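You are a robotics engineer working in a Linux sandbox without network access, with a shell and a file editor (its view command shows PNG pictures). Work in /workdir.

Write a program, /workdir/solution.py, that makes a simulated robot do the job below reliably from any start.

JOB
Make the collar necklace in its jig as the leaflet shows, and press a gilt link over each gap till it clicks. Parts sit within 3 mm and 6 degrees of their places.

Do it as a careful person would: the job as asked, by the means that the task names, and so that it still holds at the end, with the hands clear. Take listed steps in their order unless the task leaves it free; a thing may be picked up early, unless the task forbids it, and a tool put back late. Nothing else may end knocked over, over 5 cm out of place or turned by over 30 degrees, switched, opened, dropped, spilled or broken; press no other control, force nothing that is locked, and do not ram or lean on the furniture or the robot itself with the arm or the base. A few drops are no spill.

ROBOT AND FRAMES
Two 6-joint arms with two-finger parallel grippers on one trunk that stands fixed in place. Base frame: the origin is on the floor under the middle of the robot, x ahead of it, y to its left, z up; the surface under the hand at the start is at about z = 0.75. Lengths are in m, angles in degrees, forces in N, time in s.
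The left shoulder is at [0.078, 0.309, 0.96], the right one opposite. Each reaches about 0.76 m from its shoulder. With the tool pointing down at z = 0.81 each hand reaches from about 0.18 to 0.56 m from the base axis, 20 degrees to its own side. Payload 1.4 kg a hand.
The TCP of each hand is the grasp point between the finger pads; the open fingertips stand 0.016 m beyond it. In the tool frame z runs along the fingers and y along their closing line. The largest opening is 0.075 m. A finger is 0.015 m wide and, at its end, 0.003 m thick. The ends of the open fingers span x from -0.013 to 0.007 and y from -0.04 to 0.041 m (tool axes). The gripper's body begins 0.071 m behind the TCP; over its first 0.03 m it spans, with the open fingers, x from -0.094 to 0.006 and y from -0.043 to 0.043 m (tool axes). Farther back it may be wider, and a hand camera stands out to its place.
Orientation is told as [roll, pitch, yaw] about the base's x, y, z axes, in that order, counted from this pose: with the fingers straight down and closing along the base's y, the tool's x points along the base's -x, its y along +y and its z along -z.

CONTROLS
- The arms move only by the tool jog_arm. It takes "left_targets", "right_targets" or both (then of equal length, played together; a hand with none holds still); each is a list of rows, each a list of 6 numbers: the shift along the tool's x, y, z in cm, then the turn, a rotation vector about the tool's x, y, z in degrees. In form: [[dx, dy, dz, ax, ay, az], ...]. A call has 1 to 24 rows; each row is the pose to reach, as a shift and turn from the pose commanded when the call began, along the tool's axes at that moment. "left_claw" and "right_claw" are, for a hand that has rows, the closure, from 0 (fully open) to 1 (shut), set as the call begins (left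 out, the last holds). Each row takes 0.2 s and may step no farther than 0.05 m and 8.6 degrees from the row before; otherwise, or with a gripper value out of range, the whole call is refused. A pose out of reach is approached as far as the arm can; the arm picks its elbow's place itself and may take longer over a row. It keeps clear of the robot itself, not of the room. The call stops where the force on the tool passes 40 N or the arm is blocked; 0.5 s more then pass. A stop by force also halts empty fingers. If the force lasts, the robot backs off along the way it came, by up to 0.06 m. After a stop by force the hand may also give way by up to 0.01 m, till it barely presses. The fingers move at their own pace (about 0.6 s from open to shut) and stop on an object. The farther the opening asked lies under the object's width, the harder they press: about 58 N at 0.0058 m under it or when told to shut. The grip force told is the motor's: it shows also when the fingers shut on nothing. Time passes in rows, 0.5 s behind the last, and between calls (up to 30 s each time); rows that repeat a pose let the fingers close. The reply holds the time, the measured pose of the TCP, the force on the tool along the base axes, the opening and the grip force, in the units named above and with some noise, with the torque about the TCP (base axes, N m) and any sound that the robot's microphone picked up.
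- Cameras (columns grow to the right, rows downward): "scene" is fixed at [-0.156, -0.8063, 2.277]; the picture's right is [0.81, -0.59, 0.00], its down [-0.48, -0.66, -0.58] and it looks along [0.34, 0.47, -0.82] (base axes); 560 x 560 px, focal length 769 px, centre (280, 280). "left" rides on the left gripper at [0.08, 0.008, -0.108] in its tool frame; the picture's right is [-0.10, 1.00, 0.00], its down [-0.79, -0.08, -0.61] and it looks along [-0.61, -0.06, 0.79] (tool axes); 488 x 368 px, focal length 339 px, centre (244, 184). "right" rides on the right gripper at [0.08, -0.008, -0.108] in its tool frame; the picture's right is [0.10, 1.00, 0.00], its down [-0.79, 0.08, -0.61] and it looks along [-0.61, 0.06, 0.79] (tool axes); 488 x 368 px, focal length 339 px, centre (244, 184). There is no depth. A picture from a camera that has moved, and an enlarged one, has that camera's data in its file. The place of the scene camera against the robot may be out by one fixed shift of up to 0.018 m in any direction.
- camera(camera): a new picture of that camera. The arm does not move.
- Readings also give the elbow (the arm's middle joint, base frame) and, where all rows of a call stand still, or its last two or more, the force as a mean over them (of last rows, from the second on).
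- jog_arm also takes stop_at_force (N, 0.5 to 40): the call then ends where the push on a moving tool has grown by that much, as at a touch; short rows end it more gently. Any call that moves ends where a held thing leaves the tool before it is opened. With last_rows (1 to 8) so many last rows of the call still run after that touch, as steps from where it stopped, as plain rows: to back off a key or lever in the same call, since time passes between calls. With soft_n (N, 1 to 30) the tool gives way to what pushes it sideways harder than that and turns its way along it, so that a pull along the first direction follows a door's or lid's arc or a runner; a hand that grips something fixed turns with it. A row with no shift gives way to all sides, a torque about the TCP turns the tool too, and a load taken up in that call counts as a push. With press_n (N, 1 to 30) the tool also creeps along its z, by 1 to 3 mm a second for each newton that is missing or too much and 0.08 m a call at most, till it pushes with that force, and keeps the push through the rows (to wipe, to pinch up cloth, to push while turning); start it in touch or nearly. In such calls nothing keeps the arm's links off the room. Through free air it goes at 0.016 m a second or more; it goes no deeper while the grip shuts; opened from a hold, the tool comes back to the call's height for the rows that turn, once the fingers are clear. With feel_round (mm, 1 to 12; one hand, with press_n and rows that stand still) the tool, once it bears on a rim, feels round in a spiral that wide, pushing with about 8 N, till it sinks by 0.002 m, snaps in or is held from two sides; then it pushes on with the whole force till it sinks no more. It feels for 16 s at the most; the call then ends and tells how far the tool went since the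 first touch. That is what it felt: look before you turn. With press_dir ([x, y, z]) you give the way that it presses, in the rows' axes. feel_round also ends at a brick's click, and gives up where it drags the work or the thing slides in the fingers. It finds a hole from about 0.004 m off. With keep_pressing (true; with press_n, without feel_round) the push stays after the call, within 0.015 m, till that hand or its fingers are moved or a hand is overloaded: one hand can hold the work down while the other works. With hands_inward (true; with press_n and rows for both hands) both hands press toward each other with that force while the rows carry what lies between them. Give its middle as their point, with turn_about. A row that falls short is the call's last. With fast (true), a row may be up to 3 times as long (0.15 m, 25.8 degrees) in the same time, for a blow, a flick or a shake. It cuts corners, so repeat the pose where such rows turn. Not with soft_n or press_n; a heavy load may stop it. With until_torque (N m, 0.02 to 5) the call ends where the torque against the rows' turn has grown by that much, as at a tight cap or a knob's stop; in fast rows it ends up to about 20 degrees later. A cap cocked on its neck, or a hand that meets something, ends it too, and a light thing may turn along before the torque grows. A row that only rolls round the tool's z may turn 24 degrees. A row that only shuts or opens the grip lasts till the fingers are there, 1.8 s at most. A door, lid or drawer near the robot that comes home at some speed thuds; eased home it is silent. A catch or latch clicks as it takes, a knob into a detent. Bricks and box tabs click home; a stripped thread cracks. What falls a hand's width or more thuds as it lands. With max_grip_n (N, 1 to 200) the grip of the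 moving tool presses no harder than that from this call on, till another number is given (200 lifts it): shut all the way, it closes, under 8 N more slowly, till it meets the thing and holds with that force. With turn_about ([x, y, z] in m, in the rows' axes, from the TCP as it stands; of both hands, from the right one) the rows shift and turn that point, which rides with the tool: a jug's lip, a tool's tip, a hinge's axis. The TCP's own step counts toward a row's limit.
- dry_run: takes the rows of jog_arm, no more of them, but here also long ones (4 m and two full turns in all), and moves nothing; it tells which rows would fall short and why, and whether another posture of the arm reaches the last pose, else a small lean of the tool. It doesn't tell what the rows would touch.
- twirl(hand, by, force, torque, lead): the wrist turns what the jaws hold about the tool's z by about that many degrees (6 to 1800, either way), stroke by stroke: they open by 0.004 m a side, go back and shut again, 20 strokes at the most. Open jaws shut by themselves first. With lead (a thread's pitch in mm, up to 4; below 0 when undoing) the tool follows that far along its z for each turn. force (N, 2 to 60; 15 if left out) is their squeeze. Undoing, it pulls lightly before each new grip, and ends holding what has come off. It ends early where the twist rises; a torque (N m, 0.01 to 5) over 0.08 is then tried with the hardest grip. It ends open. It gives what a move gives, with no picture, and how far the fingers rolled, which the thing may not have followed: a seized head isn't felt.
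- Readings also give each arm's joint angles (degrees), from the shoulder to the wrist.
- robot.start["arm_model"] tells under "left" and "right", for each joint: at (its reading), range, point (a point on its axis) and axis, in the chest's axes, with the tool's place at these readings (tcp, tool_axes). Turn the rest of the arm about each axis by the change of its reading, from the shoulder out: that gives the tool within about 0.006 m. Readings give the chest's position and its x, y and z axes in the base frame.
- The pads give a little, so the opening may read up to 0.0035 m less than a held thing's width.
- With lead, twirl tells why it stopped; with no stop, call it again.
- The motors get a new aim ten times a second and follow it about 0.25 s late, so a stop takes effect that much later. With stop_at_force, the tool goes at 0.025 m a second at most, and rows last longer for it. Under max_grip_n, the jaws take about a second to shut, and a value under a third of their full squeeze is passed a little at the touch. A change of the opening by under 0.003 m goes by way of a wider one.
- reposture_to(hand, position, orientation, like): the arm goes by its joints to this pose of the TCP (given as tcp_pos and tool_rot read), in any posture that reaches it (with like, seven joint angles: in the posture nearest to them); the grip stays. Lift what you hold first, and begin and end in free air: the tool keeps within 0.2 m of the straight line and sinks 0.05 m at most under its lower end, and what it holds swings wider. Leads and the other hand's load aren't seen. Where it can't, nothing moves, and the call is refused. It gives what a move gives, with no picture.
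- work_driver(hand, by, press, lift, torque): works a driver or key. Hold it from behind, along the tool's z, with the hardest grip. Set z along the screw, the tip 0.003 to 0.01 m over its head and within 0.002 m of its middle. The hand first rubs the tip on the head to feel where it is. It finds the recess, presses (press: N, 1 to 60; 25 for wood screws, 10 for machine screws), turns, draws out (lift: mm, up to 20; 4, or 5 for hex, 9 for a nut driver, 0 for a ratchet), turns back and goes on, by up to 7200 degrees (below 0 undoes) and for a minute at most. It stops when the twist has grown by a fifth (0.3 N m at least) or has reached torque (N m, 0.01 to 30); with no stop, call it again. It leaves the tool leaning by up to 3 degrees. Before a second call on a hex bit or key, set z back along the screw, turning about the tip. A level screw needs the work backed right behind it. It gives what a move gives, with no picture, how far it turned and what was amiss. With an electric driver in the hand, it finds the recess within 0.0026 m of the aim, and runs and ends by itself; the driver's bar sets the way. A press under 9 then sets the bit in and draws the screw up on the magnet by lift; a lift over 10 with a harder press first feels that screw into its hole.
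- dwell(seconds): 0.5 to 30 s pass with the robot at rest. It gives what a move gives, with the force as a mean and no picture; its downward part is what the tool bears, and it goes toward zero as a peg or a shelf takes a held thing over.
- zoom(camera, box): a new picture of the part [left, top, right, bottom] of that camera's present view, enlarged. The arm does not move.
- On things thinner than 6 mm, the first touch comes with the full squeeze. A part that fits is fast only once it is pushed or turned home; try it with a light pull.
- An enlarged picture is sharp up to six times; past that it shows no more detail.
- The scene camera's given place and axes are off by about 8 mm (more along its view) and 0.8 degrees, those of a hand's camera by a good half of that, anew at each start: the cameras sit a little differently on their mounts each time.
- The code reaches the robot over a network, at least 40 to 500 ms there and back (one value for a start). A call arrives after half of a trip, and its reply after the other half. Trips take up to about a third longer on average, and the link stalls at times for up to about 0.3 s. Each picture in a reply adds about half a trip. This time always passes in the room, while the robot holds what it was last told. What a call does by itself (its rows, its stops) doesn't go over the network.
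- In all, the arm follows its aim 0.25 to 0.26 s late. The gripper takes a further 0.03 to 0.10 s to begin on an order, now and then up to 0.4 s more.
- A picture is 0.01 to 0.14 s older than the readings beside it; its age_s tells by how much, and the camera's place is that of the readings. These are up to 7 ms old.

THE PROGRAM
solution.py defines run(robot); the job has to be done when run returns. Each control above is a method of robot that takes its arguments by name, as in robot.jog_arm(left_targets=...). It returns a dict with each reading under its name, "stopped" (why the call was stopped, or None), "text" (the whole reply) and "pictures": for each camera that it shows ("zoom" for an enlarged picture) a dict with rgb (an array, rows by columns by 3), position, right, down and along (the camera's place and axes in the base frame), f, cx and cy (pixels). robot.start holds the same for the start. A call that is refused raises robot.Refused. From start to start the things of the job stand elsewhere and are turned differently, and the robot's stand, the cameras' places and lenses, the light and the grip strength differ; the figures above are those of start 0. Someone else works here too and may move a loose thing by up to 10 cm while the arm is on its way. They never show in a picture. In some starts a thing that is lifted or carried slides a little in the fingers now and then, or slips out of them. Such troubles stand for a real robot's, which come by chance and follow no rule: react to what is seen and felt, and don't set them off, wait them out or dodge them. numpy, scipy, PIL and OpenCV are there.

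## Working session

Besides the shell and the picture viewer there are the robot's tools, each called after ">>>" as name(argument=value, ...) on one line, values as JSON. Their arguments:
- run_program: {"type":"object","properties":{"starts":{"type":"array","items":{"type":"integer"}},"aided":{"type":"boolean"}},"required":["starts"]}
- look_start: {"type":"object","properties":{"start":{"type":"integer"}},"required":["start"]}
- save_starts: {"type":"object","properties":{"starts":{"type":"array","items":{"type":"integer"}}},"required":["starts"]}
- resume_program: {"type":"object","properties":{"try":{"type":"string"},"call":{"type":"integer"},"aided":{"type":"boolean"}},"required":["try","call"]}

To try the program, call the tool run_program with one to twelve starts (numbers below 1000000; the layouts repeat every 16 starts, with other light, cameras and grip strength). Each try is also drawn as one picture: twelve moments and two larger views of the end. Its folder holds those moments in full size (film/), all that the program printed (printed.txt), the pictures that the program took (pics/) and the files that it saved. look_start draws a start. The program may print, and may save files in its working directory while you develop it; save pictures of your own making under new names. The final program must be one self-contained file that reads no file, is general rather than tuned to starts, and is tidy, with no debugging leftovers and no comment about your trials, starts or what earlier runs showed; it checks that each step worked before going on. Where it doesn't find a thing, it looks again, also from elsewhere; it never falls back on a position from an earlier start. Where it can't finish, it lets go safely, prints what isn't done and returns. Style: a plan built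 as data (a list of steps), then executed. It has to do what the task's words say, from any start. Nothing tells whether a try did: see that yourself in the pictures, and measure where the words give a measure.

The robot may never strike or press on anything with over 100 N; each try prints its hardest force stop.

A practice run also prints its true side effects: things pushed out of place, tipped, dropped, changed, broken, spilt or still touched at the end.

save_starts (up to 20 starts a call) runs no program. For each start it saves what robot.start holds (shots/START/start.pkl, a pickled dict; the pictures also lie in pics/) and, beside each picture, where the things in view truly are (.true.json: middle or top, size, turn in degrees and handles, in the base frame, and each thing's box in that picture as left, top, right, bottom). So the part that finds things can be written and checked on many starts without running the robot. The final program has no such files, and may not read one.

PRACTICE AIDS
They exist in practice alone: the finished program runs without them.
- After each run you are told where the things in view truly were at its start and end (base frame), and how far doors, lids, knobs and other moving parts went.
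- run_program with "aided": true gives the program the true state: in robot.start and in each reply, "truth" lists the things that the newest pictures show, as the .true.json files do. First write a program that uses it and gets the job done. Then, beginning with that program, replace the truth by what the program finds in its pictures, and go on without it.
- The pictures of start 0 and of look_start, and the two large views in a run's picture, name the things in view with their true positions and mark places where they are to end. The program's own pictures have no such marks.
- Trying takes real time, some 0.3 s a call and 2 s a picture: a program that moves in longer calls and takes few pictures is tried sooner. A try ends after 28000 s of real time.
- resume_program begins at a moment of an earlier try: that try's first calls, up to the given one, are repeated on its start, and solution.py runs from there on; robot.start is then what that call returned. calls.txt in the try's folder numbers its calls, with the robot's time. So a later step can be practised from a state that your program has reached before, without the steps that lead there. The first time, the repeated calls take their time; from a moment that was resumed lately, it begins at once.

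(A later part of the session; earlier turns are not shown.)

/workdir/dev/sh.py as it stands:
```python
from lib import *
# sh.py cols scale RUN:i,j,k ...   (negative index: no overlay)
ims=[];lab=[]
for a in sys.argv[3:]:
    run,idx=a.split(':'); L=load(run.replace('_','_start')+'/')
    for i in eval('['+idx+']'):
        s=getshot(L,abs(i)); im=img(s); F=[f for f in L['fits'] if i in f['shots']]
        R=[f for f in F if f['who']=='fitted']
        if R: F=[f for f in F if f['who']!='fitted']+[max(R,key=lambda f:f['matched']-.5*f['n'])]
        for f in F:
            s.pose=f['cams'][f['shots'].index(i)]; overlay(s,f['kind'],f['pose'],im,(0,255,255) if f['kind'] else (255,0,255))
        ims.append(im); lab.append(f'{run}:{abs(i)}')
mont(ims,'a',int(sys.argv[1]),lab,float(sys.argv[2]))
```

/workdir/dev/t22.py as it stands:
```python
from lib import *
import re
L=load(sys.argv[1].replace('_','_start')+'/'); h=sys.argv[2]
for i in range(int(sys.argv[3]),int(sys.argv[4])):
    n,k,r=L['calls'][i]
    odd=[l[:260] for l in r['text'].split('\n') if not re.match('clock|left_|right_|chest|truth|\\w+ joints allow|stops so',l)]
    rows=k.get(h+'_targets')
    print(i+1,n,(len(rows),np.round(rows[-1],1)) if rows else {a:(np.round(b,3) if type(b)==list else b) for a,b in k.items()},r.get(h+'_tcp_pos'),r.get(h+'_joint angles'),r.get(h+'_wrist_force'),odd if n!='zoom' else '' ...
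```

```bash
cd /workdir/runs; for s in 0 1 3 4; do echo == $s; grep -E "STEP|SETBACK|REPLY|place|Trace" 017_start$s/notes.txt | grep -v "heard: snap'\]" | cut -c1-190 | awk '/STEP/{last=$0;next}{if(last)print last; last="";print}END{print last}'; done
```

```text
== 0
[0/0] STEP calibrate None None cpu 0
[68/28] place [-461.8 -0.5 0. 0. 0. 0.1]
[289/100] STEP lay green -100 cpu 34
[314/105] SETBACK lay green -100 the part does not sit in its place
[490/147] STEP join link 120 cpu 49
[512/150] REPLY None ['heard: pop'] [-5.1 -4.1 -0.2]
[596/167] STEP join link -40 cpu 55
[606/170] SETBACK join link -40 the part has slid too far in the fingers
[801/218] STEP join link -160 cpu 102
[801/218] SETBACK join link -160 no such part was found within reach
[801/218] SETBACK join link -160 no such part was found within reach
[801/218] SETBACK join link -160 no such part was found within reach
[801/218] SETBACK join link -160 no such part was found within reach
[801/218] SETBACK join link -160 no such part was found within reach

== 1
[0/0] STEP calibrate None None cpu 0
[68/28] place [-461.1 49.3 0. 0. 0. 0.2]
[301/114] STEP lay green 100 cpu 37
[329/121] SETBACK lay green 100 the part does not sit in its place
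[775/222] STEP join link -80 cpu 93
[816/230] REPLY stopped in row 2 (right hand): the force on the tool passed its limit at 43 N (the readings are from after the stop); the commanded pose is now the measured one [] [-1.1 0.6 
[817/230] REPLY stopped in row 8 (right hand): the force on the tool passed its limit at 46 N (the readings are from after the stop); the commanded pose is now the measured one [] [-0.8 0.4 
[918/253] STEP join link -120 cpu 124
[1005/268] SETBACK join link -120 the pegs do not find the holes
[1148/296] STEP withdraw None None cpu 162
== 3
[0/0] STEP calibrate None None cpu 0
[68/28] place [-511.9 -2.1 0. 0. 0. 0.1]
[244/98] STEP lay red 140 cpu 32
[269/105] SETBACK lay red 140 the part does not sit in its place
[360/125] STEP lay green -100 cpu 40
[378/128] REPLY None ['heard: thud, thud'] [ 0.1 -0.7 -1.5]
[442/148] SETBACK lay green -100 the part does not sit in its place
[492/166] SETBACK lay green -100 the part does not sit in its place
[536/182] SETBACK lay green -100 the part does not sit in its place
[588/200] SETBACK lay green -100 the part does not sit in its place
[687/230] STEP lay blue -60 cpu 71
[773/258] SETBACK lay blue -60 the part does not sit in its place
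[865/282] STEP lay yellow -20 cpu 91
[958/312] SETBACK lay yellow -20 the part does not sit in its place
[1037/339] STEP join link 160 cpu 115
[1037/339] SETBACK join link 160 no such part was found within reach
[1037/339] SETBACK join link 160 no such part was found within reach
[1037/339] SETBACK join link 160 no such part was found within reach
[1037/339] SETBACK join link 160 no such part was found within reach
[1037/339] SETBACK join link 160 no such part was found within reach

== 4
[0/0] STEP calibrate None None cpu 0
[67/28] place [-461.1 99.6 0. 0. 0. 0.1]
[590/205] STEP lay blue -60 cpu 80
[640/215] SETBACK lay blue -60 the part does not sit in its place
[758/244] STEP join link 160 cpu 99
[758/244] SETBACK join link 160 no such part was found within reach
[758/244] SETBACK join link 160 no such part was found within reach
[758/244] SETBACK join link 160 no such part was found within reach
[758/244] SETBACK join link 160 no such part was found within reach
[758/244] SETBACK join link 160 no such part was found within reach
```

View /workdir/runs/017_start1/film.png

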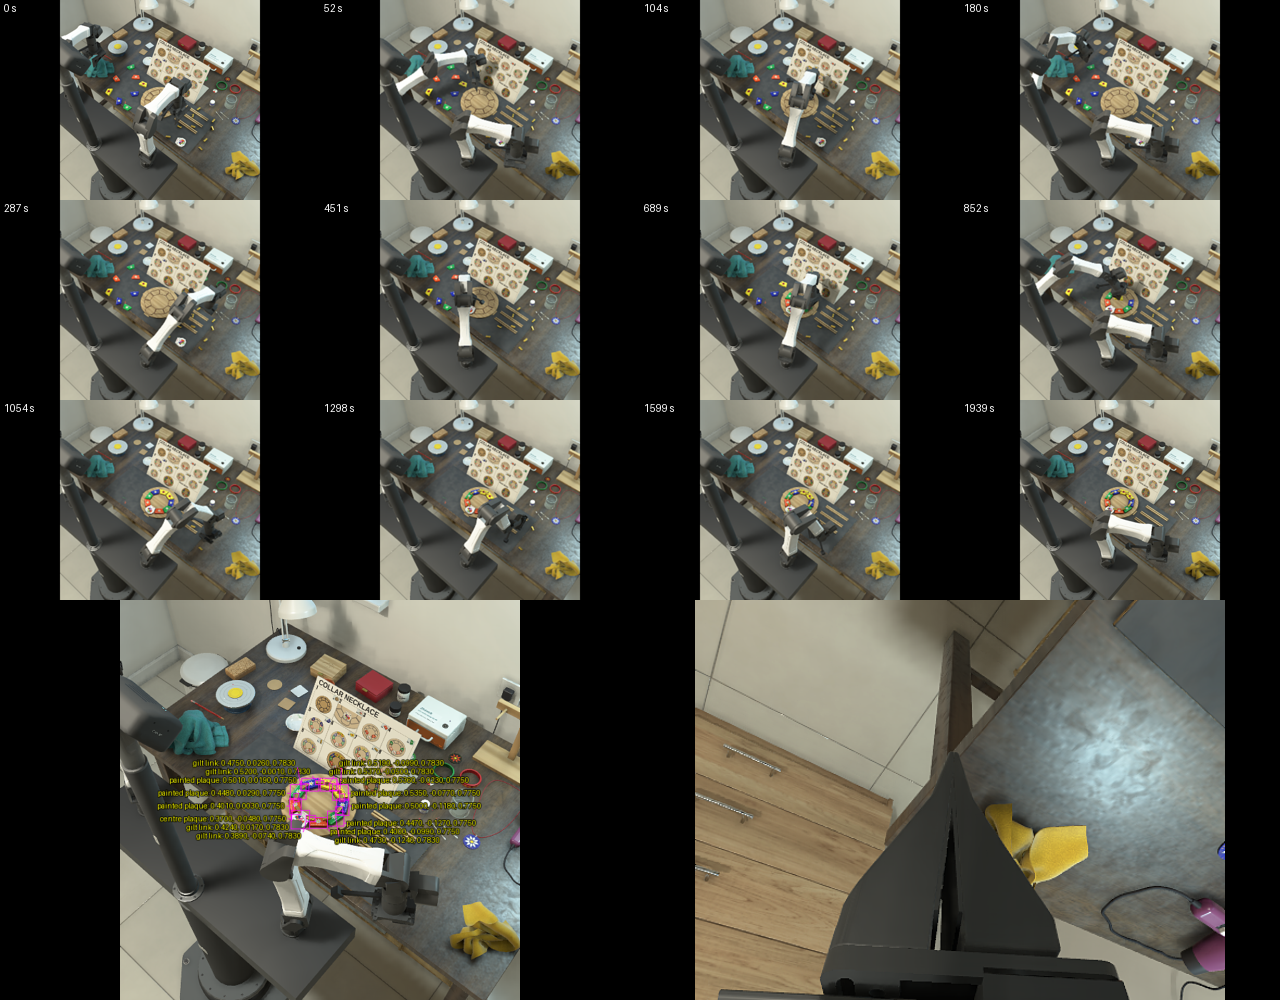

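```bash
cd /workdir/runs && awk -F'[[/]' '$2>=445' 017_start0/notes.txt | grep -vE "\] (jig|over|at grasp|gripped|spots)" | cut -c1-170
```

```text
[450/135] SEAT [-0.2 -0.3 0.2 -0.1 0.5 -0.1] share 0.81/194 at [ 73.7 -26.6 775.6] tilt 1 err [ 0.7 -0.6 0.6] yaw -0.1 truetilt 0
[450/135] STEP survey None None cpu 47
[466/142] STEP join link 160 cpu 48
[466/142] MOVE link 160 from [-159. -167. 771.] up 1.00 cost 0.3 right g521 w29+14 p-20>-20 final
[469/143] hover [ 1.7 1.2 -1.3 -0. -0. -0.3] share 0.74/71 at [-156.8 -165.9 770.1] tilt 0 err [-0.8 -0.9 0.1] yaw -0.1 truetilt 0
[476/144] hold [-0.6 -0. 0.1 0. -0.7 0.2] share 0.66/52 at [-157.6 -166.5 800.6] tilt 1 err [-0.6 -0.5 -0.4] yaw -0.1 truetilt 1
[479/145] hold [-0.3 0. 0.5 0. -0.4 0.1] share 0.85/51 at [-71.7 26.8 816.6] tilt 0 err [ 0.4 -0.2 -0.4] yaw -0.2 truetilt 2
[481/145] down [-0.3 0.5 4. 0.1 -0.1 -0.1]
[482/145] push [-1.5 -0.3 -3.5 -0.2 0.3 0.1] [2.1 1.4 0.6]
[483/145] REPLY None ['heard: snap'] [-0.5 2.1 8.9]
[483/145] pressed [ 1.3 -0. -1.4 0. -0.4 0. ] [-0.5 2.1 8.9]
[490/147] SEAT [ 0.5 -0.1 0.6 0.2 0.9 1.8] share 0.85/117 at [-71.1 26.4 785.9] tilt 1 err [ 0.9 -0.6 -1.1] yaw 1.8 truetilt 0
[490/147] STEP join link 120 cpu 49
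[490/147] MOVE link 120 from [ 39. -401. 764.] up 1.00 cost 1.5 right g516 w29+14 p-25>-25 final
[492/148] hover [ 0.1 -1.8 -1.5 -0. 0. 0.2] share 0.96/69 at [ 39.4 -402.9 762.1] tilt 0 err [ 20.4 -103.9 -9.9] yaw 26.2 truetilt 9
[497/149] hold [-0.1 0.1 -0.4 0.1 -1.6 -0.1] share 1.00/48 at [ 39. -403.4 794.1] tilt 1 err [ 20. -104.5 22.1] yaw 26.4 truetilt 9
[501/150] hold [ 0.1 -0. -0.1 -0. -1.2 0. ] share 0.99/47 at [-38.8 66.2 815.6] tilt 1 err [33.1 39.2 28.6] yaw -39.9 truetilt 0
[509/150] down [-0. -0.3 3.1 0.1 -0.2 -0.1]
[510/150] pressed [ 0.2 0.1 -2.5 0.3 -0.4 -0.1] [5.8 3.7 7. ]
[511/150] REPLY None ['heard: snap'] [ 2.1 1.5 13.8]
[511/150] pressed [-0.1 0.2 -3.6 0.5 -0.4 -0.3] [ 2.1 1.5 13.8]
[512/150] REPLY None ['heard: pop'] [-5.1 -4.1 -0.2]
[520/152] SEAT [-0.4 -0.4 1.6 -1.8 1.4 -3.2] share 0.62/116 at [-38.1 65.2 786.9] tilt 2 err [33.9 38. -0.1] yaw -43.2 truetilt 0
[520/152] STEP join link 80 cpu 51
[520/152] MOVE link 80 from [ -0. -229. 771.] up 1.00 cost 1.1 right g506 w29+14 p-35>-35 final
[523/153] hover [ 0.5 0.4 -0.5 -0. -0. 0.5] share 0.94/73 at [ 0.2 -228.5 770.5] tilt 0 err [ 0.2 -1.5 0.5] yaw -0.1 truetilt 0
[528/154] hold [ 0.9 -0. 0.3 0. -1.7 -0.1] share 0.95/54 at [ -2.1 -228.4 800.5] tilt 2 err [ 1. -1.4 -0.5] yaw 0.1 truetilt 0
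[531/155] hold [-0.1 -0. 0.2 -0. -0.6 0. ] share 0.95/55 at [ 12.6 75. 815.3] tilt 1 err [0.6 1. 0.3] yaw 0.0 truetilt 2
[533/155] down [-0.4 0.2 4.2 0.4 -0.1 0.3]
[534/155] push [ 0.1 -1.8 -4.2 -0.4 -0. -0.1] [2.1 1. 0.4]
[535/155] REPLY None ['heard: snap'] [ 0.3 -0.7 8.3]
[535/155] pressed [ 0.8 2.2 -1.9 0.5 -0.2 0.3] [ 0.3 -0.7 8.3]
[543/157] SEAT [ 0.3 -0.1 -0.1 -0.7 0.5 0.6] share 0.74/114 at [ 13.5 74.7 785.2] tilt 1 err [ 0.4 -1.4 -1.8] yaw 0.6 truetilt 0
[543/157] STEP join link 40 cpu 53
[543/157] MOVE link 40 from [-128. -234. 771.] up 1.00 cost 1.0 right g506 w29+14 p-35>-35 final
[547/158] hover [ 2.1 1. -0.9 0. -0. 0.5] share 0.98/72 at [-126.2 -233.3 769.9] tilt 0 err [-0.2 -0.3 -0.1] yaw -0.8 truetilt 0
[552/159] hold [ 0.5 0. -0.1 0.1 -1.6 -0.2] share 0.98/55 at [-127.5 -234.2 801.3] tilt 2 err [-0.4 -1.1 -0.7] yaw -0.9 truetilt 0
[555/160] hold [ 0. -0.1 0.1 -0. -0.3 0.1] share 0.94/55 at [ 57.3 48.9 815.6] tilt 0 err [ 1.3 0.9 -0.4] yaw -1.0 truetilt 2
[563/160] down [-0.2 -0.6 2.4 -0.2 0.1 -0.1]
[564/160] REPLY None ['heard: snap'] [-2.1 -1.6 6.9]
[564/160] pressed [ 0.7 0.3 -2. 0.3 -0.4 -0. ] [-2.1 -1.6 6.9]
[571/162] SEAT [-0.2 0.1 0.8 1.1 -2.7 -2.5] share 0.87/116 at [ 58.1 49. 786.1] tilt 3 err [ 0.3 -1.1 -0.9] yaw -2.6 truetilt 0
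[571/162] STEP join link 0 cpu 54
[571/162] MOVE link 0 from [ 18. -301. 773.] up 1.00 cost 1.1 right g506 w29+14 p-35>-35 final
[573/163] hover [ 0.2 1. -0.8 -0. -0.1 3. ] share 0.69/68 at [ 18.5 -300.2 772.5] tilt 0 err [-0.5 -1.2 0.5] yaw 5.3 truetilt 9
[581/164] hold [-0.8 0.1 -0.5 -0. -0.7 0.1] share 0.97/56 at [ 17.4 -299.4 802.2] tilt 1 err [ 0.4 -1.4 0.3] yaw -0.5 truetilt 3
[584/165] hold [ 0.1 -0. -0. -0. -0.6 0.2] share 0.89/55 at [ 76. 0.3 817.6] tilt 0 err [ 1. 0.3 -0.4] yaw 0.1 truetilt 5
[587/165] down [ 1. 0.9 7.7 0.3 -0.4 0.1]
[588/165] push [-0.9 -0.7 -4.3 -0.2 0.3 0. ] [-1.2 -1.4 0.5]
[589/165] REPLY None ['heard: snap'] [1.3 2.7 7.5]
[589/165] pressed [ 1.7 0.1 -1.2 -0.1 -0.5 -0.1] [1.3 2.7 7.5]
[596/167] SEAT [-0.3 -0.2 0.7 -0.5 0.2 -0.1] share 0.74/116 at [ 75.7 0.3 786. ] tilt 1 err [-0.3 -0.7 -1. ] yaw 0.9 truetilt 0
[596/167] STEP join link -40 cpu 55
[596/167] MOVE link -40 from [ 168. -254. 763.] up 1.00 cost 1.8 right g501 w29+14 p-40>-40 final
[598/168] hover [-0.3 -0.1 -0.2 -0. -0. 0.3] share 0.94/64 at [ 167.2 -253.6 763.2] tilt 0 err [ 1.2 -1.6 1.2] yaw -0.2 truetilt 0
[603/169] hold [-0.1 -0. 0.1 0.1 -2.2 0. ] share 0.95/56 at [ 165.5 -252.7 792.2] tilt 2 err [ 0.7 -1.8 1.2] yaw -0.2 truetilt 0
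[606/170] hold [ 0.1 0. 2.6 0. 18.1 -0.1] share 0.79/62 at [ 59.4 -49.2 816.2] tilt 18 err [ 0.4 -0.4 -2.6] yaw -0.7 truetilt 2
[606/170] SETBACK join link -40 the part has slid too far in the fingers
[608/171] hold [-0.4 0.1 0.5 -0.1 0.4 0.3] share 0.81/68 at [ 168. -251.3 796.7] tilt 16 err [ 2. -1.8 -1.2] yaw -1.0 truetilt 0
[621/173] gone link [ 110.9 -235.6 770.8] [np.float32(0.0), None]
[621/173] examine link [ 167. -254. 763.] share 0.84/135 at [ 165.4 -252.7 763.5] tilt 0 err [ 1.4 -0.7 1.5] yaw -0.8 truetilt 0
[631/178] examine link [ 110. -220. 768.] share 0.87/152 at [ 119.5 -224.7 764.7] tilt 90 err [ 0.7 -1.3 0.7] yaw 0.3 truetilt 90
[631/178] MOVE link -40 from [ 165. -253. 764.] up 1.00 cost 2.2 right g511 w29+14 p-30>-30 final
[633/179] hover [ 0.6 -0.4 -0.6 -0. -0. 0.6] share 0.86/64 at [ 166. -253.1 762.9] tilt 0 err [ 2. -1.1 0.9] yaw -0.2 truetilt 0
[638/180] hold [ 0.3 -0.1 -0.1 0. -1.8 0.1] share 0.93/51 at [ 164.6 -252.6 791.4] tilt 1 err [ 2.7 -1.6 0.4] yaw 0.7 truetilt 2
[641/181] hold [ 0.3 0.1 0.3 0.1 -0.7 -0.2] share 0.66/49 at [ 56.7 -49.5 816.2] tilt 1 err [ 1.7 -0.6 -0.8] yaw 1.1 truetilt 0
[650/181] down [ 0.8 -0. 7.3 -0. -0.1 -0. ]
[651/181] REPLY None ['heard: snap'] [9.9 7.2 0.5]
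[651/181] push [-1.3 -0.1 -4.4 0.1 0.3 -0.1] [9.9 7.2 0.5]
[652/181] pressed [ 0.6 -0.5 -1.5 -0.4 -0.7 0.3] [5.8 5. 6.9]
[653/181] pressed [ 1. -0.8 -2.3 -0.4 -1. 0.5] [-1.8 -0.6 11.4]
[660/183] SEAT [-0.2 -0.3 1. 1.9 -0.8 0.3] share 0.66/114 at [ 58.1 -48.4 786.3] tilt 2 err [ 0.2 -0.6 -0.7] yaw 0.2 truetilt 0
[660/183] STEP join link -80 cpu 60
[660/183] MOVE link -80 from [ -62. -280. 771.] up 1.00 cost 1.6 right g524 w29+14 p-20>-20 final
[662/184] hover [ 0.1 -1.2 -0.8 -0. 0. 0.2] share 0.97/71 at [ -62. -281.1 769.8] tilt 0 err [-179. -54.1 1.8] yaw 53.8 truetilt 90
[667/185] hold [ 0.3 0.1 0.1 0.1 -0.6 -0.2] share 1.00/51 at [ -62.1 -281.1 801.9] tilt 1 err [-179.1 -54.1 33.9] yaw 54.1 truetilt 90
[671/186] hold [-0.1 -0. 0.2 -0.1 -0.9 0.2] share 0.99/49 at [ 12.1 -74.5 817.4] tilt 1 err [-45.9 -26.5 30.4] yaw -40.2 truetilt 0
[674/186] down [-1. 0.1 3. -0.1 -0.1 0.1]
[675/186] REPLY None ['heard: snap'] [-0.3 0.5 6.7]
[675/186] pressed [ 0.4 0.2 -3.1 0.1 -0.3 -0.2] [-0.3 0.5 6.7]
[682/188] SEAT [-1.6 -1.3 0.4 -1.8 -7. 2. ] share 0.58/118 at [ 14.5 -73.3 785.7] tilt 7 err [-44. -25.2 -1.3] yaw -38.1 truetilt 0
[682/188] STEP join link -120 cpu 61
[682/188] MOVE link -120 from [ 166. -284. 756.] up -1.00 cost 18.1 right g679 w29+14 p-45>23 via [-135. -210. 764.] up -0.37
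[684/189] hover [ 1.8 -1.7 -0. 0. 0. -0.3] share 0.79/76 at [ 167.9 -285.9 755.9] tilt 180 err [ 2.9 -2.9 1.9] yaw 0.1 truetilt 180
[690/190] hold [ 1.8 0.1 -1.4 0. 14.1 -0.1] share 0.98/52 at [ 165.6 -284.7 787.6] tilt 166 err [ 1.3 -1.4 0.5] yaw 0.8 truetilt 180
[692/191] hold [ 0.5 0. -2.2 -0. 16. -0. ] share 0.96/52 at [-134.5 -209.2 798.9] tilt 96 err [-0.5 -0.2 0.3] yaw 10.4 truetilt 127
[703/193] examine link [-135. -210. 764.] share 0.79/131 at [-135.8 -207.5 763.9] tilt 180 err [-0.8 -1.5 1.9] yaw 0.5 truetilt 180
[703/193] MOVE link -120 from [-136. -207. 764.] up -1.00 cost 16.8 right g314 w29+14 p-50>28 via [-135. -210. 764.] up -0.21
[705/194] hover [-0.7 2.3 -0.8 0. 0.1 -1.9] share 0.88/77 at [-136.5 -205.2 763.1] tilt 180 err [-1.5 0.8 1.1] yaw -1.3 truetilt 180
[710/195] hold [ 0.5 0. 0.2 0. 0.3 -0. ] share 0.91/53 at [-137.1 -205.2 795.4] tilt 180 err [-1.1 0.8 -0.6] yaw -1.2 truetilt 180
[712/196] hold [-0. 0.1 -0.5 -0. -2.3 0. ] share 0.88/55 at [-134.2 -209.9 797.7] tilt 104 err [-1.2 -2.1 -0.3] yaw -0.1 truetilt 103
[722/198] examine link [-135. -210. 764.] share 0.71/155 at [-135.9 -206.6 764.5] tilt 98 err [-1.9 -0.7 1.1] yaw -2.4 truetilt 90
[722/198] MOVE link -120 from [-136. -207. 765.] up -0.13 cost 14.5 right g275 w29+14 p-3>5 via [-135. -210. 764.] up 0.00
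[724/199] hover [ 0.5 -0.2 -0.8 -0. -0. 1.2] share 0.73/76 at [-135.4 -206.8 763.7] tilt 98 err [-1.4 -0.9 0.2] yaw -1.2 truetilt 90
[730/200] hold [ 0.6 -0.3 0.5 0. 1.5 0.1] share 0.89/50 at [-135. -207.4 794.5] tilt 96 err [-1.1 -0.4 -0.1] yaw -0.5 truetilt 90
[732/201] hold [-0.1 -0.1 0.1 0.1 1.8 -0.1] share 0.87/51 at [-134.8 -211.2 797.6] tilt 89 err [-0.8 -1.2 -0.5] yaw -0.2 truetilt 85
[741/203] examine link [-135. -210. 764.] share 0.72/153 at [-134.7 -210.5 763.8] tilt 98 err [-0.7 -1.5 0.4] yaw -3.3 truetilt 90
[741/203] MOVE link -120 from [-135. -210. 764.] up -0.14 cost 14.6 right g256 w29+14 p-23>-15 via [-135. -210. 764.] up 0.00
[743/204] hover [ 0. 1. -0.6 -0. -0. 1.3] share 0.87/72 at [-134.7 -209.5 763.2] tilt 98 err [-0.7 -0.5 -0.2] yaw -2.0 truetilt 90
[750/205] hold [-0.6 0.1 0.2 0.6 8.7 -0.5] share 0.97/50 at [-135. -208.7 794.8] tilt 90 err [-1.1 1.3 -1.2] yaw 0.6 truetilt 89
[752/206] hold [-0.1 -0. 0.1 0.2 -0.2 -0.1] share 0.99/49 at [-135. -209.2 795.5] tilt 90 err [-1.1 1.8 -1.5] yaw 0.5 truetilt 90
[761/208] examine link [-135. -210. 764.] share 0.62/154 at [-135.3 -211.5 764.4] tilt 90 err [-1.5 -0.5 0.4] yaw 0.5 truetilt 90
[761/208] MOVE link -120 from [-135. -212. 764.] up -0.00 cost 7.6 right g480 w29+14 p30>-52 via [ -29. -185. 775.] up 0.99
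[763/209] hover [-0.5 -0.4 -0.5 0. 0. -0.2] share 0.85/73 at [-135.8 -211.9 763.9] tilt 90 err [-2. -0.9 -0.1] yaw 0.3 truetilt 90
[768/210] hold [ 0.4 -0.1 0.2 0.2 2.3 -0.3] share 0.94/55 at [-134.7 -212.1 795.9] tilt 92 err [-1.9 -0.1 0. ] yaw -0.2 truetilt 90
[770/211] hold [ 0.1 0.1 0. 0. 1.7 -0. ] share 0.96/57 at [ -26.8 -185.1 810.3] tilt 9 err [-0.4 -1.1 -0.6] yaw 0.6 truetilt 5
[779/213] examine link [ -29. -185. 775.] share 0.85/125 at [ -29.8 -185. 772.6] tilt 0 err [ 0.2 -2. 0.6] yaw 0.4 truetilt 0
[779/213] MOVE link -120 from [ -30. -185. 773.] up 1.00 cost 0.5 right g526 w29+14 p-15>-15 final
[781/214] hover [ 0.1 0.4 -0.9 -0. 0. -0.3] share 0.97/58 at [ -29.7 -184.6 771.7] tilt 0 err [ 0.3 -1.6 -0.3] yaw 0.1 truetilt 0
[787/215] hold [ 0.7 0.1 0.4 -0. -0.5 -0. ] share 1.00/47 at [ -27.8 -184.3 803. ] tilt 1 err [ 1.3 -1.3 -1. ] yaw 0.2 truetilt 0
[790/216] hold [-0.2 -0. 0.3 -0. -0.7 0. ] share 0.99/48 at [-38.1 -64.8 817.6] tilt 1 err [-0. 1.2 -2.4] yaw 0.2 truetilt 1
[792/216] down [ 0.6 0.3 4.1 0.1 -0.2 0.1]
[793/216] push [-0.4 -0.4 -2.5 0. 0. 0. ] [3. 1.6 0.9]
[794/216] REPLY None ['heard: snap'] [3.2 2.6 9.9]
[794/216] pressed [ 0.3 0.7 -4.2 0.2 -0.3 0. ] [3.2 2.6 9.9]
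[801/218] SEAT [-1.2 -0.8 -0.5 -1.6 -0.9 0.8] share 0.59/114 at [-36.5 -65.7 784.8] tilt 2 err [ 2.5 -1.5 -2.2] yaw 0.8 truetilt 0
[801/218] STEP join link -160 cpu 102
[801/218] SETBACK join link -160 no such part was found within reach
[801/218] SETBACK join link -160 no such part was found within reach
[801/218] SETBACK join link -160 no such part was found within reach
[801/218] SETBACK join link -160 no such part was found within reach
[801/218] SETBACK join link -160 no such part was found within reach
```

```bash
cd /workdir/runs && grep -E "STEP|examine|gone|spots|SETBACK|REPLY|SEAT|MOVE" 017_start3/notes.txt | cut -c1-175 | sed -n 1,75p
```

```text
[0/0] STEP calibrate None None cpu 0
[68/28] STEP survey None None cpu 9
[83/35] spots red [[39, -125, 374], [37, 72, 294], [8, -93, 192]]
[87/37] examine red [-126. 374. 768.] share 0.82/350 at [-131.1 380.4 762.3] tilt 11 err [-3.1 -0.6 1.3] yaw 0.3 truetilt 11
[91/39] examine red [ 72. 294. 768.] share 0.99/324 at [ 77.2 291.9 764.4] tilt 0 err [ 0.2 -0.1 1.4] yaw 0.1 truetilt 0
[91/39] spots green [[38, 100, 208], [35, -35, 300]]
[95/41] examine green [100. 208. 768.] share 0.97/325 at [101.4 202.8 764.5] tilt 0 err [ 0.4 -0.2 1.5] yaw -0.2 truetilt 0
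[99/43] examine green [-36. 300. 768.] share 0.75/317 at [-37.3 301.3 765.4] tilt 0 err [-2.3 1.3 2.4] yaw 0.7 truetilt 0
[99/43] spots blue [[32, -105, 280], [31, 22, 210], [15, 184, -449], [8, 210, -271]]
[103/45] examine blue [-106. 280. 768.] share 0.95/342 at [-108. 282.9 762.9] tilt 0 err [-2. 0.9 -0.1] yaw 0.1 truetilt 0
[107/47] examine blue [ 22. 210. 768.] share 0.97/307 at [ 24. 210.5 763.6] tilt 0 err [0. 0.5 0.6] yaw -0.2 truetilt 0
[107/47] spots yellow [[33, -93, 192], [33, -177, 214], [15, -119, -317], [14, 94, -179], [14, 6, -177], [13, 180, -209], [13, -79, -163], [9, 38, -337]]
[111/49] examine yellow [-94. 192. 768.] share 0.94/290 at [-97.8 192.9 764.9] tilt 0 err [-3.8 0.9 1.9] yaw 0.1 truetilt 0
[115/51] examine yellow [-178. 214. 768.] share 0.81/330 at [-184.7 215.3 762.3] tilt 19 err [-4.7 1.3 0.3] yaw -0.6 truetilt 22
[115/51] spots white [[43, -220, -469], [35, -220, 284], [30, -220, 396], [25, -45, -381], [20, 148, -265], [19, 76, -393], [15, -220, -287]]
[120/53] examine white [-220. -470. 768.] share 0.08/253 at [-236.4 -462.7 765.9] tilt 0 err [-191.4 -72.7 5.9] yaw -28.0 truetilt 9
[125/55] examine white [-220. 284. 768.] share 0.04/257 at [-235.6 306.2 756.3] tilt 0 err [-55.6 92.2 -5.7] yaw -131.6 truetilt 22
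[129/57] examine white [-220. 396. 768.] share 0.00/0 at [-238. 411. 746.4] tilt 0 err [-110. 30. -14.6] yaw 153.0 truetilt 11
[134/59] examine white [ -46. -382. 768.] share 0.98/372 at [ -45.8 -390.5 761.9] tilt 9 err [-0.8 -0.5 1.9] yaw 0.4 truetilt 9
[134/59] spots link [[42, -119, -317], [41, 92, -177], [38, -79, -163], [37, 6, -181], [33, 178, -211], [24, -25, -247], [23, 36, -333], [15, 168, -331], [11, -163, 222], [8, 
[138/61] examine link [-120. -318. 768.] share 0.68/127 at [-122.2 -318.1 772.2] tilt 0 err [-2.2 -1.1 2.2] yaw -1.0 truetilt 0
[142/63] examine link [ -26. -248. 768.] share 0.81/129 at [ -20.2 -247.5 772.2] tilt 11 err [-1. -1.6 0.3] yaw -1.2 truetilt 12
[146/65] examine link [ 6. -182. 768.] share 0.98/128 at [ 7.5 -180.3 763.7] tilt 180 err [-0.5 -0.3 1.7] yaw -0.5 truetilt 180
[150/67] examine link [ 92. -178. 768.] share 0.95/118 at [ 90.6 -180.1 773.1] tilt 0 err [ 0.6 -0.1 1.1] yaw 0.0 truetilt 0
[154/69] examine link [ 178. -212. 768.] share 0.79/141 at [ 183.1 -214.2 764.8] tilt 0 err [ 1.1 -0.2 2.8] yaw -0.0 truetilt 0
[158/71] examine link [ 168. -332. 768.] share 0.79/136 at [ 182.9 -338.4 764. ] tilt 0 err [ 1.9 -0.4 2. ] yaw -0.6 truetilt 0
[162/73] examine link [ 36. -334. 768.] share 0.82/125 at [ 37.9 -339. 771.6] tilt 8 err [ 58. -92.4 -0.4] yaw 67.4 truetilt 12
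[166/75] examine link [ -80. -164. 768.] share 0.88/128 at [ -80.8 -164.4 770.4] tilt 0 err [-0.8 -1.4 0.4] yaw 0.1 truetilt 0
[171/77] examine link [-164. 222. 768.] share 0.00/0 at [-174.5 231. 767.5] tilt 12 err [-94.5 394.8 -2.4] yaw -51.3 truetilt 0
[175/79] examine link [-162. 192. 768.] share 0.00/0 at [-172.4 200.2 766.8] tilt 102 err [-96.3 363.6 1.6] yaw -87.1 truetilt 0
[191/86] spots link [[34, -179, -101], [9, -71, 184]]
[195/88] examine link [-180. -102. 768.] share 0.78/130 at [-184.4 -106.5 762.9] tilt 0 err [-104.4 56.5 -7.1] yaw -55.2 truetilt 0
[195/88] STEP lay white 180 cpu 27
[195/88] MOVE white 180 from [ -46. -390. 762.] up 0.99 cost 7.0 right g88 w57+14 p-25>-30 via [-135. -110. 763.] up 1.00
[220/93] examine white [-135. -110. 763.] share 0.75/366 at [-133.9 -112.9 763.6] tilt 0 err [-0.9 -1.9 0.6] yaw -0.7 truetilt 0
[220/93] MOVE white 180 from [-134. -113. 764.] up 1.00 cost 1.0 right g31 w57+14 p-10>-10 final
[244/98] SEAT [ 0.1 -0.8 -0.6 -0.2 -0.2 0.2] share 0.99/260 at [-89.3 0.1 774.8] tilt 0 err [-0.3 -0.9 -0.2] yaw 0.2 truetilt 0
[244/98] STEP lay red 140 cpu 32
[244/98] MOVE red 140 from [-131. 380. 762.] up 0.98 cost 1.2 left g31 w34+14 p-20>-10 final
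[265/103] SEAT [-3.8 -0.8 2.5 0.3 0. 0.4] share 0.17/230 at [-62.1 47.1 777.9] tilt 0 err [-13.1 3.1 -0.1] yaw 0.4 truetilt 0
[269/105] examine red [-60. 51. 775.] share 0.93/342 at [-48.9 44.2 777.5] tilt 0 err [ 0.1 0.2 -0.5] yaw -0.0 truetilt 0
[269/105] SETBACK lay red 140 the part does not sit in its place
[269/105] MOVE red 140 from [-49. 44. 778.] up 1.00 cost 0.9 left g101 w34+14 p-0>-0 final
[293/110] SEAT [-0.6 0.2 -0.4 0.2 0.1 0.6] share 0.80/227 at [-60.8 50.2 775. ] tilt 0 err [-0.8 0.2 0. ] yaw 0.6 truetilt 0
[293/110] STEP lay red -140 cpu 34
[293/110] MOVE red -140 from [ 77. 292. 764.] up 1.00 cost 10.4 left g471 w59+14 p-40>-40 via [-135. -110. 763.] up 1.00
[313/115] examine red [-135. -110. 763.] share 0.84/312 at [-137.8 -109.6 764.1] tilt 0 err [-1.8 -1.6 1.1] yaw 0.5 truetilt 0
[313/115] MOVE red -140 from [-138. -110. 764.] up 1.00 cost 1.3 right g36 w34+14 p0>-0 final
[334/120] SEAT [ 0. -0.2 -0.2 0.8 -0.3 0.1] share 1.00/225 at [-60.1 -50.4 775.2] tilt 1 err [-1.1 0.6 0.2] yaw 0.1 truetilt 0
[334/120] STEP lay green 100 cpu 39
[334/120] MOVE green 100 from [-37. 301. 765.] up 1.00 cost 2.1 left g31 w34+14 p-10>-10 final
[360/125] SEAT [-0.2 -0.2 0.1 1.5 0.2 -0. ] share 0.97/220 at [-13.8 77.2 775.5] tilt 1 err [-0.8 0.2 0.5] yaw -0.0 truetilt 0
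[360/125] STEP lay green -100 cpu 40
[360/125] MOVE green -100 from [101. 203. 765.] up 1.00 cost 10.3 left g406 w59+14 p-40>-40 via [-135. -110. 763.] up 1.00
[378/128] REPLY None ['heard: thud, thud'] [ 0.1 -0.7 -1.5]
[384/130] gone link [-184.4 -106.5 762.9] [None, np.float32(0.0)]
[384/130] examine green [-135. -110. 763.] share 0.79/292 at [-136.4 -108.9 764.1] tilt 0 err [-1.4 -1.9 1.1] yaw 1.1 truetilt 0
[390/133] spots link [[17, -179, 176], [16, -93, 166], [15, -97, 8], [8, -165, 220], [8, -165, 204]]
[396/135] examine link [-180. 176. 768.] share 0.14/8 at [-173.3 192.4 755.8] tilt 96 err [-94.8 359.1 -9.8] yaw 34.5 truetilt 0
[400/137] examine link [-94. 166. 768.] share 0.00/0 at [-88. 184. 767.5] tilt 0 err [ -8. 347. -2.5] yaw 57.0 truetilt 0
[404/139] examine link [-98. 8. 768.] share 0.33/75 at [-111.9 1.3 774.7] tilt 158 err [-33.4 164. 12.4] yaw 6.7 truetilt 0
[408/141] examine link [-166. 204. 768.] share 0.00/0 at [-172. 202.5 762.5] tilt 180 err [-92. 365.5 0.5] yaw 89.0 truetilt 0
[408/141] MOVE green -100 from [-136. -109. 764.] up 1.00 cost 1.2 right g91 w34+14 p-20>-20 final
[438/146] SEAT [ 0.2 -4.1 0.8 -2.5 0.6 2. ] share 0.08/231 at [-13.1 -73.4 776.2] tilt 3 err [ -5.1 -17.4 -1.8] yaw 2.0 truetilt 0
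[442/148] examine green [-14. -77. 775.] share 0.79/326 at [ -8.3 -55.7 778.4] tilt 0 err [-0.3 0.3 0.4] yaw 0.1 truetilt 0
[442/148] SETBACK lay green -100 the part does not sit in its place
[448/151] spots link [[21, -165, 188], [20, -165, 204], [16, -73, 182], [15, -97, 8], [10, -95, 164]]
[453/153] examine link [-166. 188. 768.] share 0.08/2 at [-174.5 200.9 765.8] tilt 12 err [-94.5 364.7 -4.1] yaw -62.9 truetilt 0
[457/155] examine link [-166. 204. 768.] share 0.00/0 at [-172. 199.5 764. ] tilt 90 err [-96. 362.9 -2. ] yaw -83.0 truetilt 0
[461/157] examine link [-74. 182. 768.] share 0.92/23 at [-86.2 182.5 762.7] tilt 90 err [ -7.7 349.2 -3.3] yaw 34.0 truetilt 0
[465/159] examine link [-98. 8. 768.] share 0.06/43 at [-106.1 -7.6 785.6] tilt 180 err [-26.1 155.4 23.6] yaw 76.5 truetilt 0
[465/159] MOVE green -100 from [ -8. -56. 778.] up 1.00 cost 2.2 right g86 w34+14 p-30>-30 final
[488/164] SEAT [ 0.1 -5. -1.6 1.9 1.2 2. ] share 0.04/222 at [-12.9 -72.5 773.8] tilt 2 err [ -4.9 -19.5 -4.2] yaw 1.0 truetilt 0
[492/166] examine green [-14. -77. 775.] share 0.50/295 at [ -3.3 -53.6 776.3] tilt 0 err [ 4.7 -0.6 -1.7] yaw 179.4 truetilt 0
[492/166] SETBACK lay green -100 the part does not sit in its place
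```

```bash
cd /workdir/runs && cat > /workdir/dev/n.sh <<'E'
#!/bin/bash
# n.sh 017_3 from to [regex]
awk -F'[[/]' -v a=$2 -v b=$3 '$2>=a && $2<=b' /workdir/runs/${1/_/_start}/notes.txt | grep -E "${4:-.}" | cut -c1-${W:-170}
E
chmod +x /workdir/dev/n.sh; N=/workdir/dev/n.sh; $N 017_3 30 68; $N 017_3 245 262; $N 017_3 361 380; $N 017_3 409 436;  $N 017_3 466 486; cd ../dev; python3 t22.py 017_3 left 370 381
```

```text
[35/14] left [-503.9 2.5 -2.5 0.3 -0.7 0.4] [ 0. 0. 1.8 1.6 1.4 -2.5] [0.4 0.3 0.3 0.1 0.1 0.1]
[68/28] right [-516.8 1.9 1.7 -0.1 -0.5 0.7] [ 0. -0.2 1.4 -2.2 2.1 -1.3] [0.3 0.2 0.2 0.1 0.1 0.1]
[68/28] place [-511.9 -2.1 0. 0. 0. 0.1]
[68/28] STEP survey None None cpu 9
[247/99] hover [ 0.1 -0.6 -2.4 0.1 -0.1 0.3] share 0.99/148 at [-131. 379.8 759.9] tilt 11 err [-3. -1.2 -1.1] yaw 0.5 truetilt 11
[249/99] at grasp [ 0.9 0.7 0.1 0.1 -0. 0. ]
[250/99] gripped 33.0 [0.7 0.6 0. 0. 0.1 0.1]
[252/100] hold [ 0.2 0.1 0.4 -0.2 -0.1 0.5] share 1.00/107 at [-129. 380. 791.1] tilt 11 err [-3. -2. -0.9] yaw 0.1 truetilt 11
[255/101] hold [ 0.1 -0. 0.2 -0.1 0. 0. ] share 0.91/108 at [-63.7 53.1 806.4] tilt 7 err [-0.7 1.1 -1.6] yaw -0.0 truetilt 6
[255/101] jig [ 0.2 2. -1. 0. 0.1 -0.1] 91 92
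[256/101] over [ 0. -0.8 0.7 0. -0.1 0. ]
[257/101] down [ 0.1 -0.5 -1.1 0. -0. 0. ]
[258/101] push [11. -7.9 1.7 -1.7 -2.3 0.3] [ 6.3 -4.8 -0.2]
[362/126] hover [ 1.7 0.5 -1.3 0.1 -0.1 0. ] share 0.90/152 at [103.1 203.3 763.2] tilt 0 err [2.1 0.3 0.2] yaw -0.2 truetilt 0
[366/126] at grasp [-0.3 0.4 -0.2 -0. 0.1 0.2]
[367/126] gripped 58.3 [-0.5 0.7 -0.4 0.1 0.2 0.2]
[369/127] hold [ 0.5 0.1 0.4 -0.4 0.4 -0.1] share 0.74/159 at [101.7 203. 789.9] tilt 1 err [ 2.7 -0. -0.1] yaw -0.2 truetilt 1
[371/128] hold [-0.2 0. 0.5 -1. -0.4 -0.5] share 0.70/155 at [-131.7 -110.4 796.4] tilt 1 err [ 0.3 -3.4 -1.6] yaw 0.6 truetilt 0
[378/128] REPLY None ['heard: thud, thud'] [ 0.1 -0.7 -1.5]
[412/142] hover [ 1.9 0.6 -2.7 -0.1 -0. -1.1] share 1.00/148 at [-134.6 -108.3 761.5] tilt 0 err [ 0.4 -1.3 -1.5] yaw 0.0 truetilt 0
[414/142] at grasp [-0.8 0. -0.4 0.1 -0.1 -0. ]
[415/142] gripped 33.0 [-1.6 -0.1 -1.4 0.1 0.1 -0.1]
[417/143] hold [ 0.3 0.2 0.6 0.5 -0.1 0.3] share 0.98/101 at [-134.5 -108.7 791.8] tilt 1 err [ 1.5 -0.7 -2.2] yaw -0.3 truetilt 0
[420/144] hold [ 0. -0.1 -0. 0. -0.1 -0.2] share 0.97/101 at [-15.4 -81.6 806.2] tilt 6 err [ 1.6 -0.6 -1.8] yaw 0.1 truetilt 6
[420/144] jig [ 1.1 -1.6 -0.4 -0.1 -0. -0.1] 125 128
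[428/144] over [ 0.3 -0.2 -0.1 -0.1 -0.2 -0.1]
[429/144] down [-0.4 0.4 -0.4 0.2 -0.1 0.2]
[430/144] push [ 1.2 1.4 0.6 0.7 -0.2 0.1] [-0.4 -1.5 -0.4]
[431/144] push [ 6.5 21.3 1.6 4.1 -2. 0.7] [-7.1 -4.7 0.1]
[468/160] hover [ 2.2 -0.5 -1.7 -0. -0.1 0.4] share 0.97/133 at [ -6.1 -56.2 776.8] tilt 0 err [ 1.9 -0.2 -1.2] yaw 0.5 truetilt 0
[470/160] at grasp [-0.4 0.1 -0.1 0.1 -0.2 0.1]
[471/160] gripped 33.1 [-0.4 -0.2 -0.2 0.1 -0.3 -0.1]
[473/161] hold [-0.1 0.2 -0.2 0. -0.5 -0.4] share 0.92/102 at [ -8.3 -57.5 805.4] tilt 1 err [ 2.7 -0.5 -1.6] yaw 0.9 truetilt 1
[476/162] hold [-0.1 0.1 0.1 -0.3 -0. -0.4] share 0.90/102 at [-14.4 -82. 805.8] tilt 6 err [ 2.6 -1. -1.2] yaw 0.8 truetilt 6
[476/162] jig [ 0.9 -2. -0. -0. -0.3 -0.1] 129 133
[478/162] over [-0.3 -0.4 0.1 -0. 0.1 -0. ]
[479/162] down [ 0.3 -0.3 -1.4 0. -0.1 -0. ]
[480/162] push [ 1.5 2. 0.4 0.7 -0.2 0.2] [2.5 0.4 0.7]
[481/162] push [ 7.6 24.6 4.8 4.5 -2. 1.4] [-3.2 -1.6 0.8]
371 zoom {'camera': 'left', 'box': array([102,  31, 364, 229])} None None None 
372 jog_arm (6, array([ 1.8, -0.4,  2.1,  1.4,  0.5,  0.7])) [0.3756, -0.1273, 0.7935] [48.5, 46.8, 0.0, 88.4, 11.2, 64.6, -37.4] [1.6, -1.7, -0.3] []
373 jog_arm (2, array([-0. ,  0. , -0.1,  0.1,  0.1, -0.1])) [0.3747, -0.1261, 0.7923] [48.4, 46.9, 0.0, 88.3, 11.6, 64.6, -37.4] [-1.2, 1.3, 1.2] []
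374 jog_arm (2, array([-0.3,  0.2, -0. , -0.2, -0.5,  0.3])) [0.3752, -0.128, 0.7934] [48.5, 46.9, 0.0, 88.3, 11.2, 64.4, -37.4] [-2.9, 2.4, 0.1] []
375 jog_arm (5, array([ 0.9, -0.1,  0.7, -0.1,  0.5, -0.3])) [0.3746, -0.1272, 0.7851] [48.4, 47.8, 0.0, 88.8, 10.0, 64.3, -37.6] [-0.5, 1.2, 1.4] []
376 jog_arm (2, array([-0.2,  0.1, -0.2, -0.2, -0.3, -0.1])) [0.375, -0.127, 0.7855] [48.4, 47.7, 0.0, 88.8, 10.0, 64.3, -37.6] [0.1, 0.2, -0.1] []
377 jog_arm (3, array([-0.,  0.,  0., -0., -0., -0.])) [0.3751, -0.1269, 0.7855] [48.4, 47.7, 0.0, 88.8, 10.0, 64.3, -37.6] [-0.7, -0.1, 0.3] []
378 jog_arm (6, array([-2.2,  0.3, -2.7, -0.2, -0.1,  0.1])) [0.3749, -0.1246, 0.8138] [48.2, 44.3, 0.0, 87.6, 14.9, 64.2, -37.6] [0.1, -0.7, -1.5] ['heard: thud, thud']
379 jog_arm (24, array([  32.2,  -23.2,  -53.4,  -58.7,   15.9, -142.8])) [0.166, 0.4798, 0.9943] [-59.5, -7.9, 0.0, 108.1, 75.7, 90.0, 0.1] [1.6, 2.2, 2.5] []
380 jog_arm (1, array([ 0., -0.,  0.,  0.,  0., -0.])) [0.1661, 0.4797, 0.9942] [-59.6, -7.9, 0.0, 108.1, 75.7, 89.9, 0.0] [1.7, 1.6, 0.9] []
381 jog_arm {'right_targets': array([[ -0.59,   1.02,   0.15,  -0.26,   0.33,  -2.46],
       [ -1.61,   3.22,   0.51,  -0.74,   0.99,  -7.37],
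       [ -2.67,   6.89,   1.18,  -1.34,   2.02, -14.75],
       [ -3.09,  10.9 ,   1.98,  -1.78,   3.07, -22.14],
       [ -2.79,  15.01,   2.89,  -2.07,   4.09, -29.31],
       [ -1.83,  19.  ,   3.86,  -2.21,   5.06, -36.13],
       [ -0.25,  22.77,   4.89,  -2.22,   5.97, -42.66],
       [  1.88,  26.26,   5.96,  -2.11,   6.83, -48.94],
       [  4.47,  29.4 ,   7.08,  -1.9 ,   7.64, -55.  ],
       [  7.47,  32.15,   8.22,  -1.59,   8.39, -60.87],
       [ 10.81,  34.47,   9.4 ,  -1.19,   9.08, -66.58],
       [ 14.4 ,  36.34,  10.61,  -0.7 ,   9.71, -72.14],
       [ 18.2 ,  37.73,  11.85,  -0.14,  10.29, -77.57],
       [ 20.81,  38.39,  12.7 ,   0.27,  10.63, -81.13],
       [ 22.13,  38.65,  13.12,   0.49,  10.8 , -82.89],
       [ 22.13,  38.65,  13.12,   0.49,  10.8 , -82.89]]), 'right_claw': 1.0} [0.166, 0.4797, 0.9942] [-59.6, -7.9, 0.0, 108.1, 75.7, 89.9, 0.0] [1.1, 0.9, 0.9] []
```

```bash
cd /workdir/dev && python3 sh.py 3 0.85 017_3:86,87,127,128,129,143
```

```text
(no output)
```

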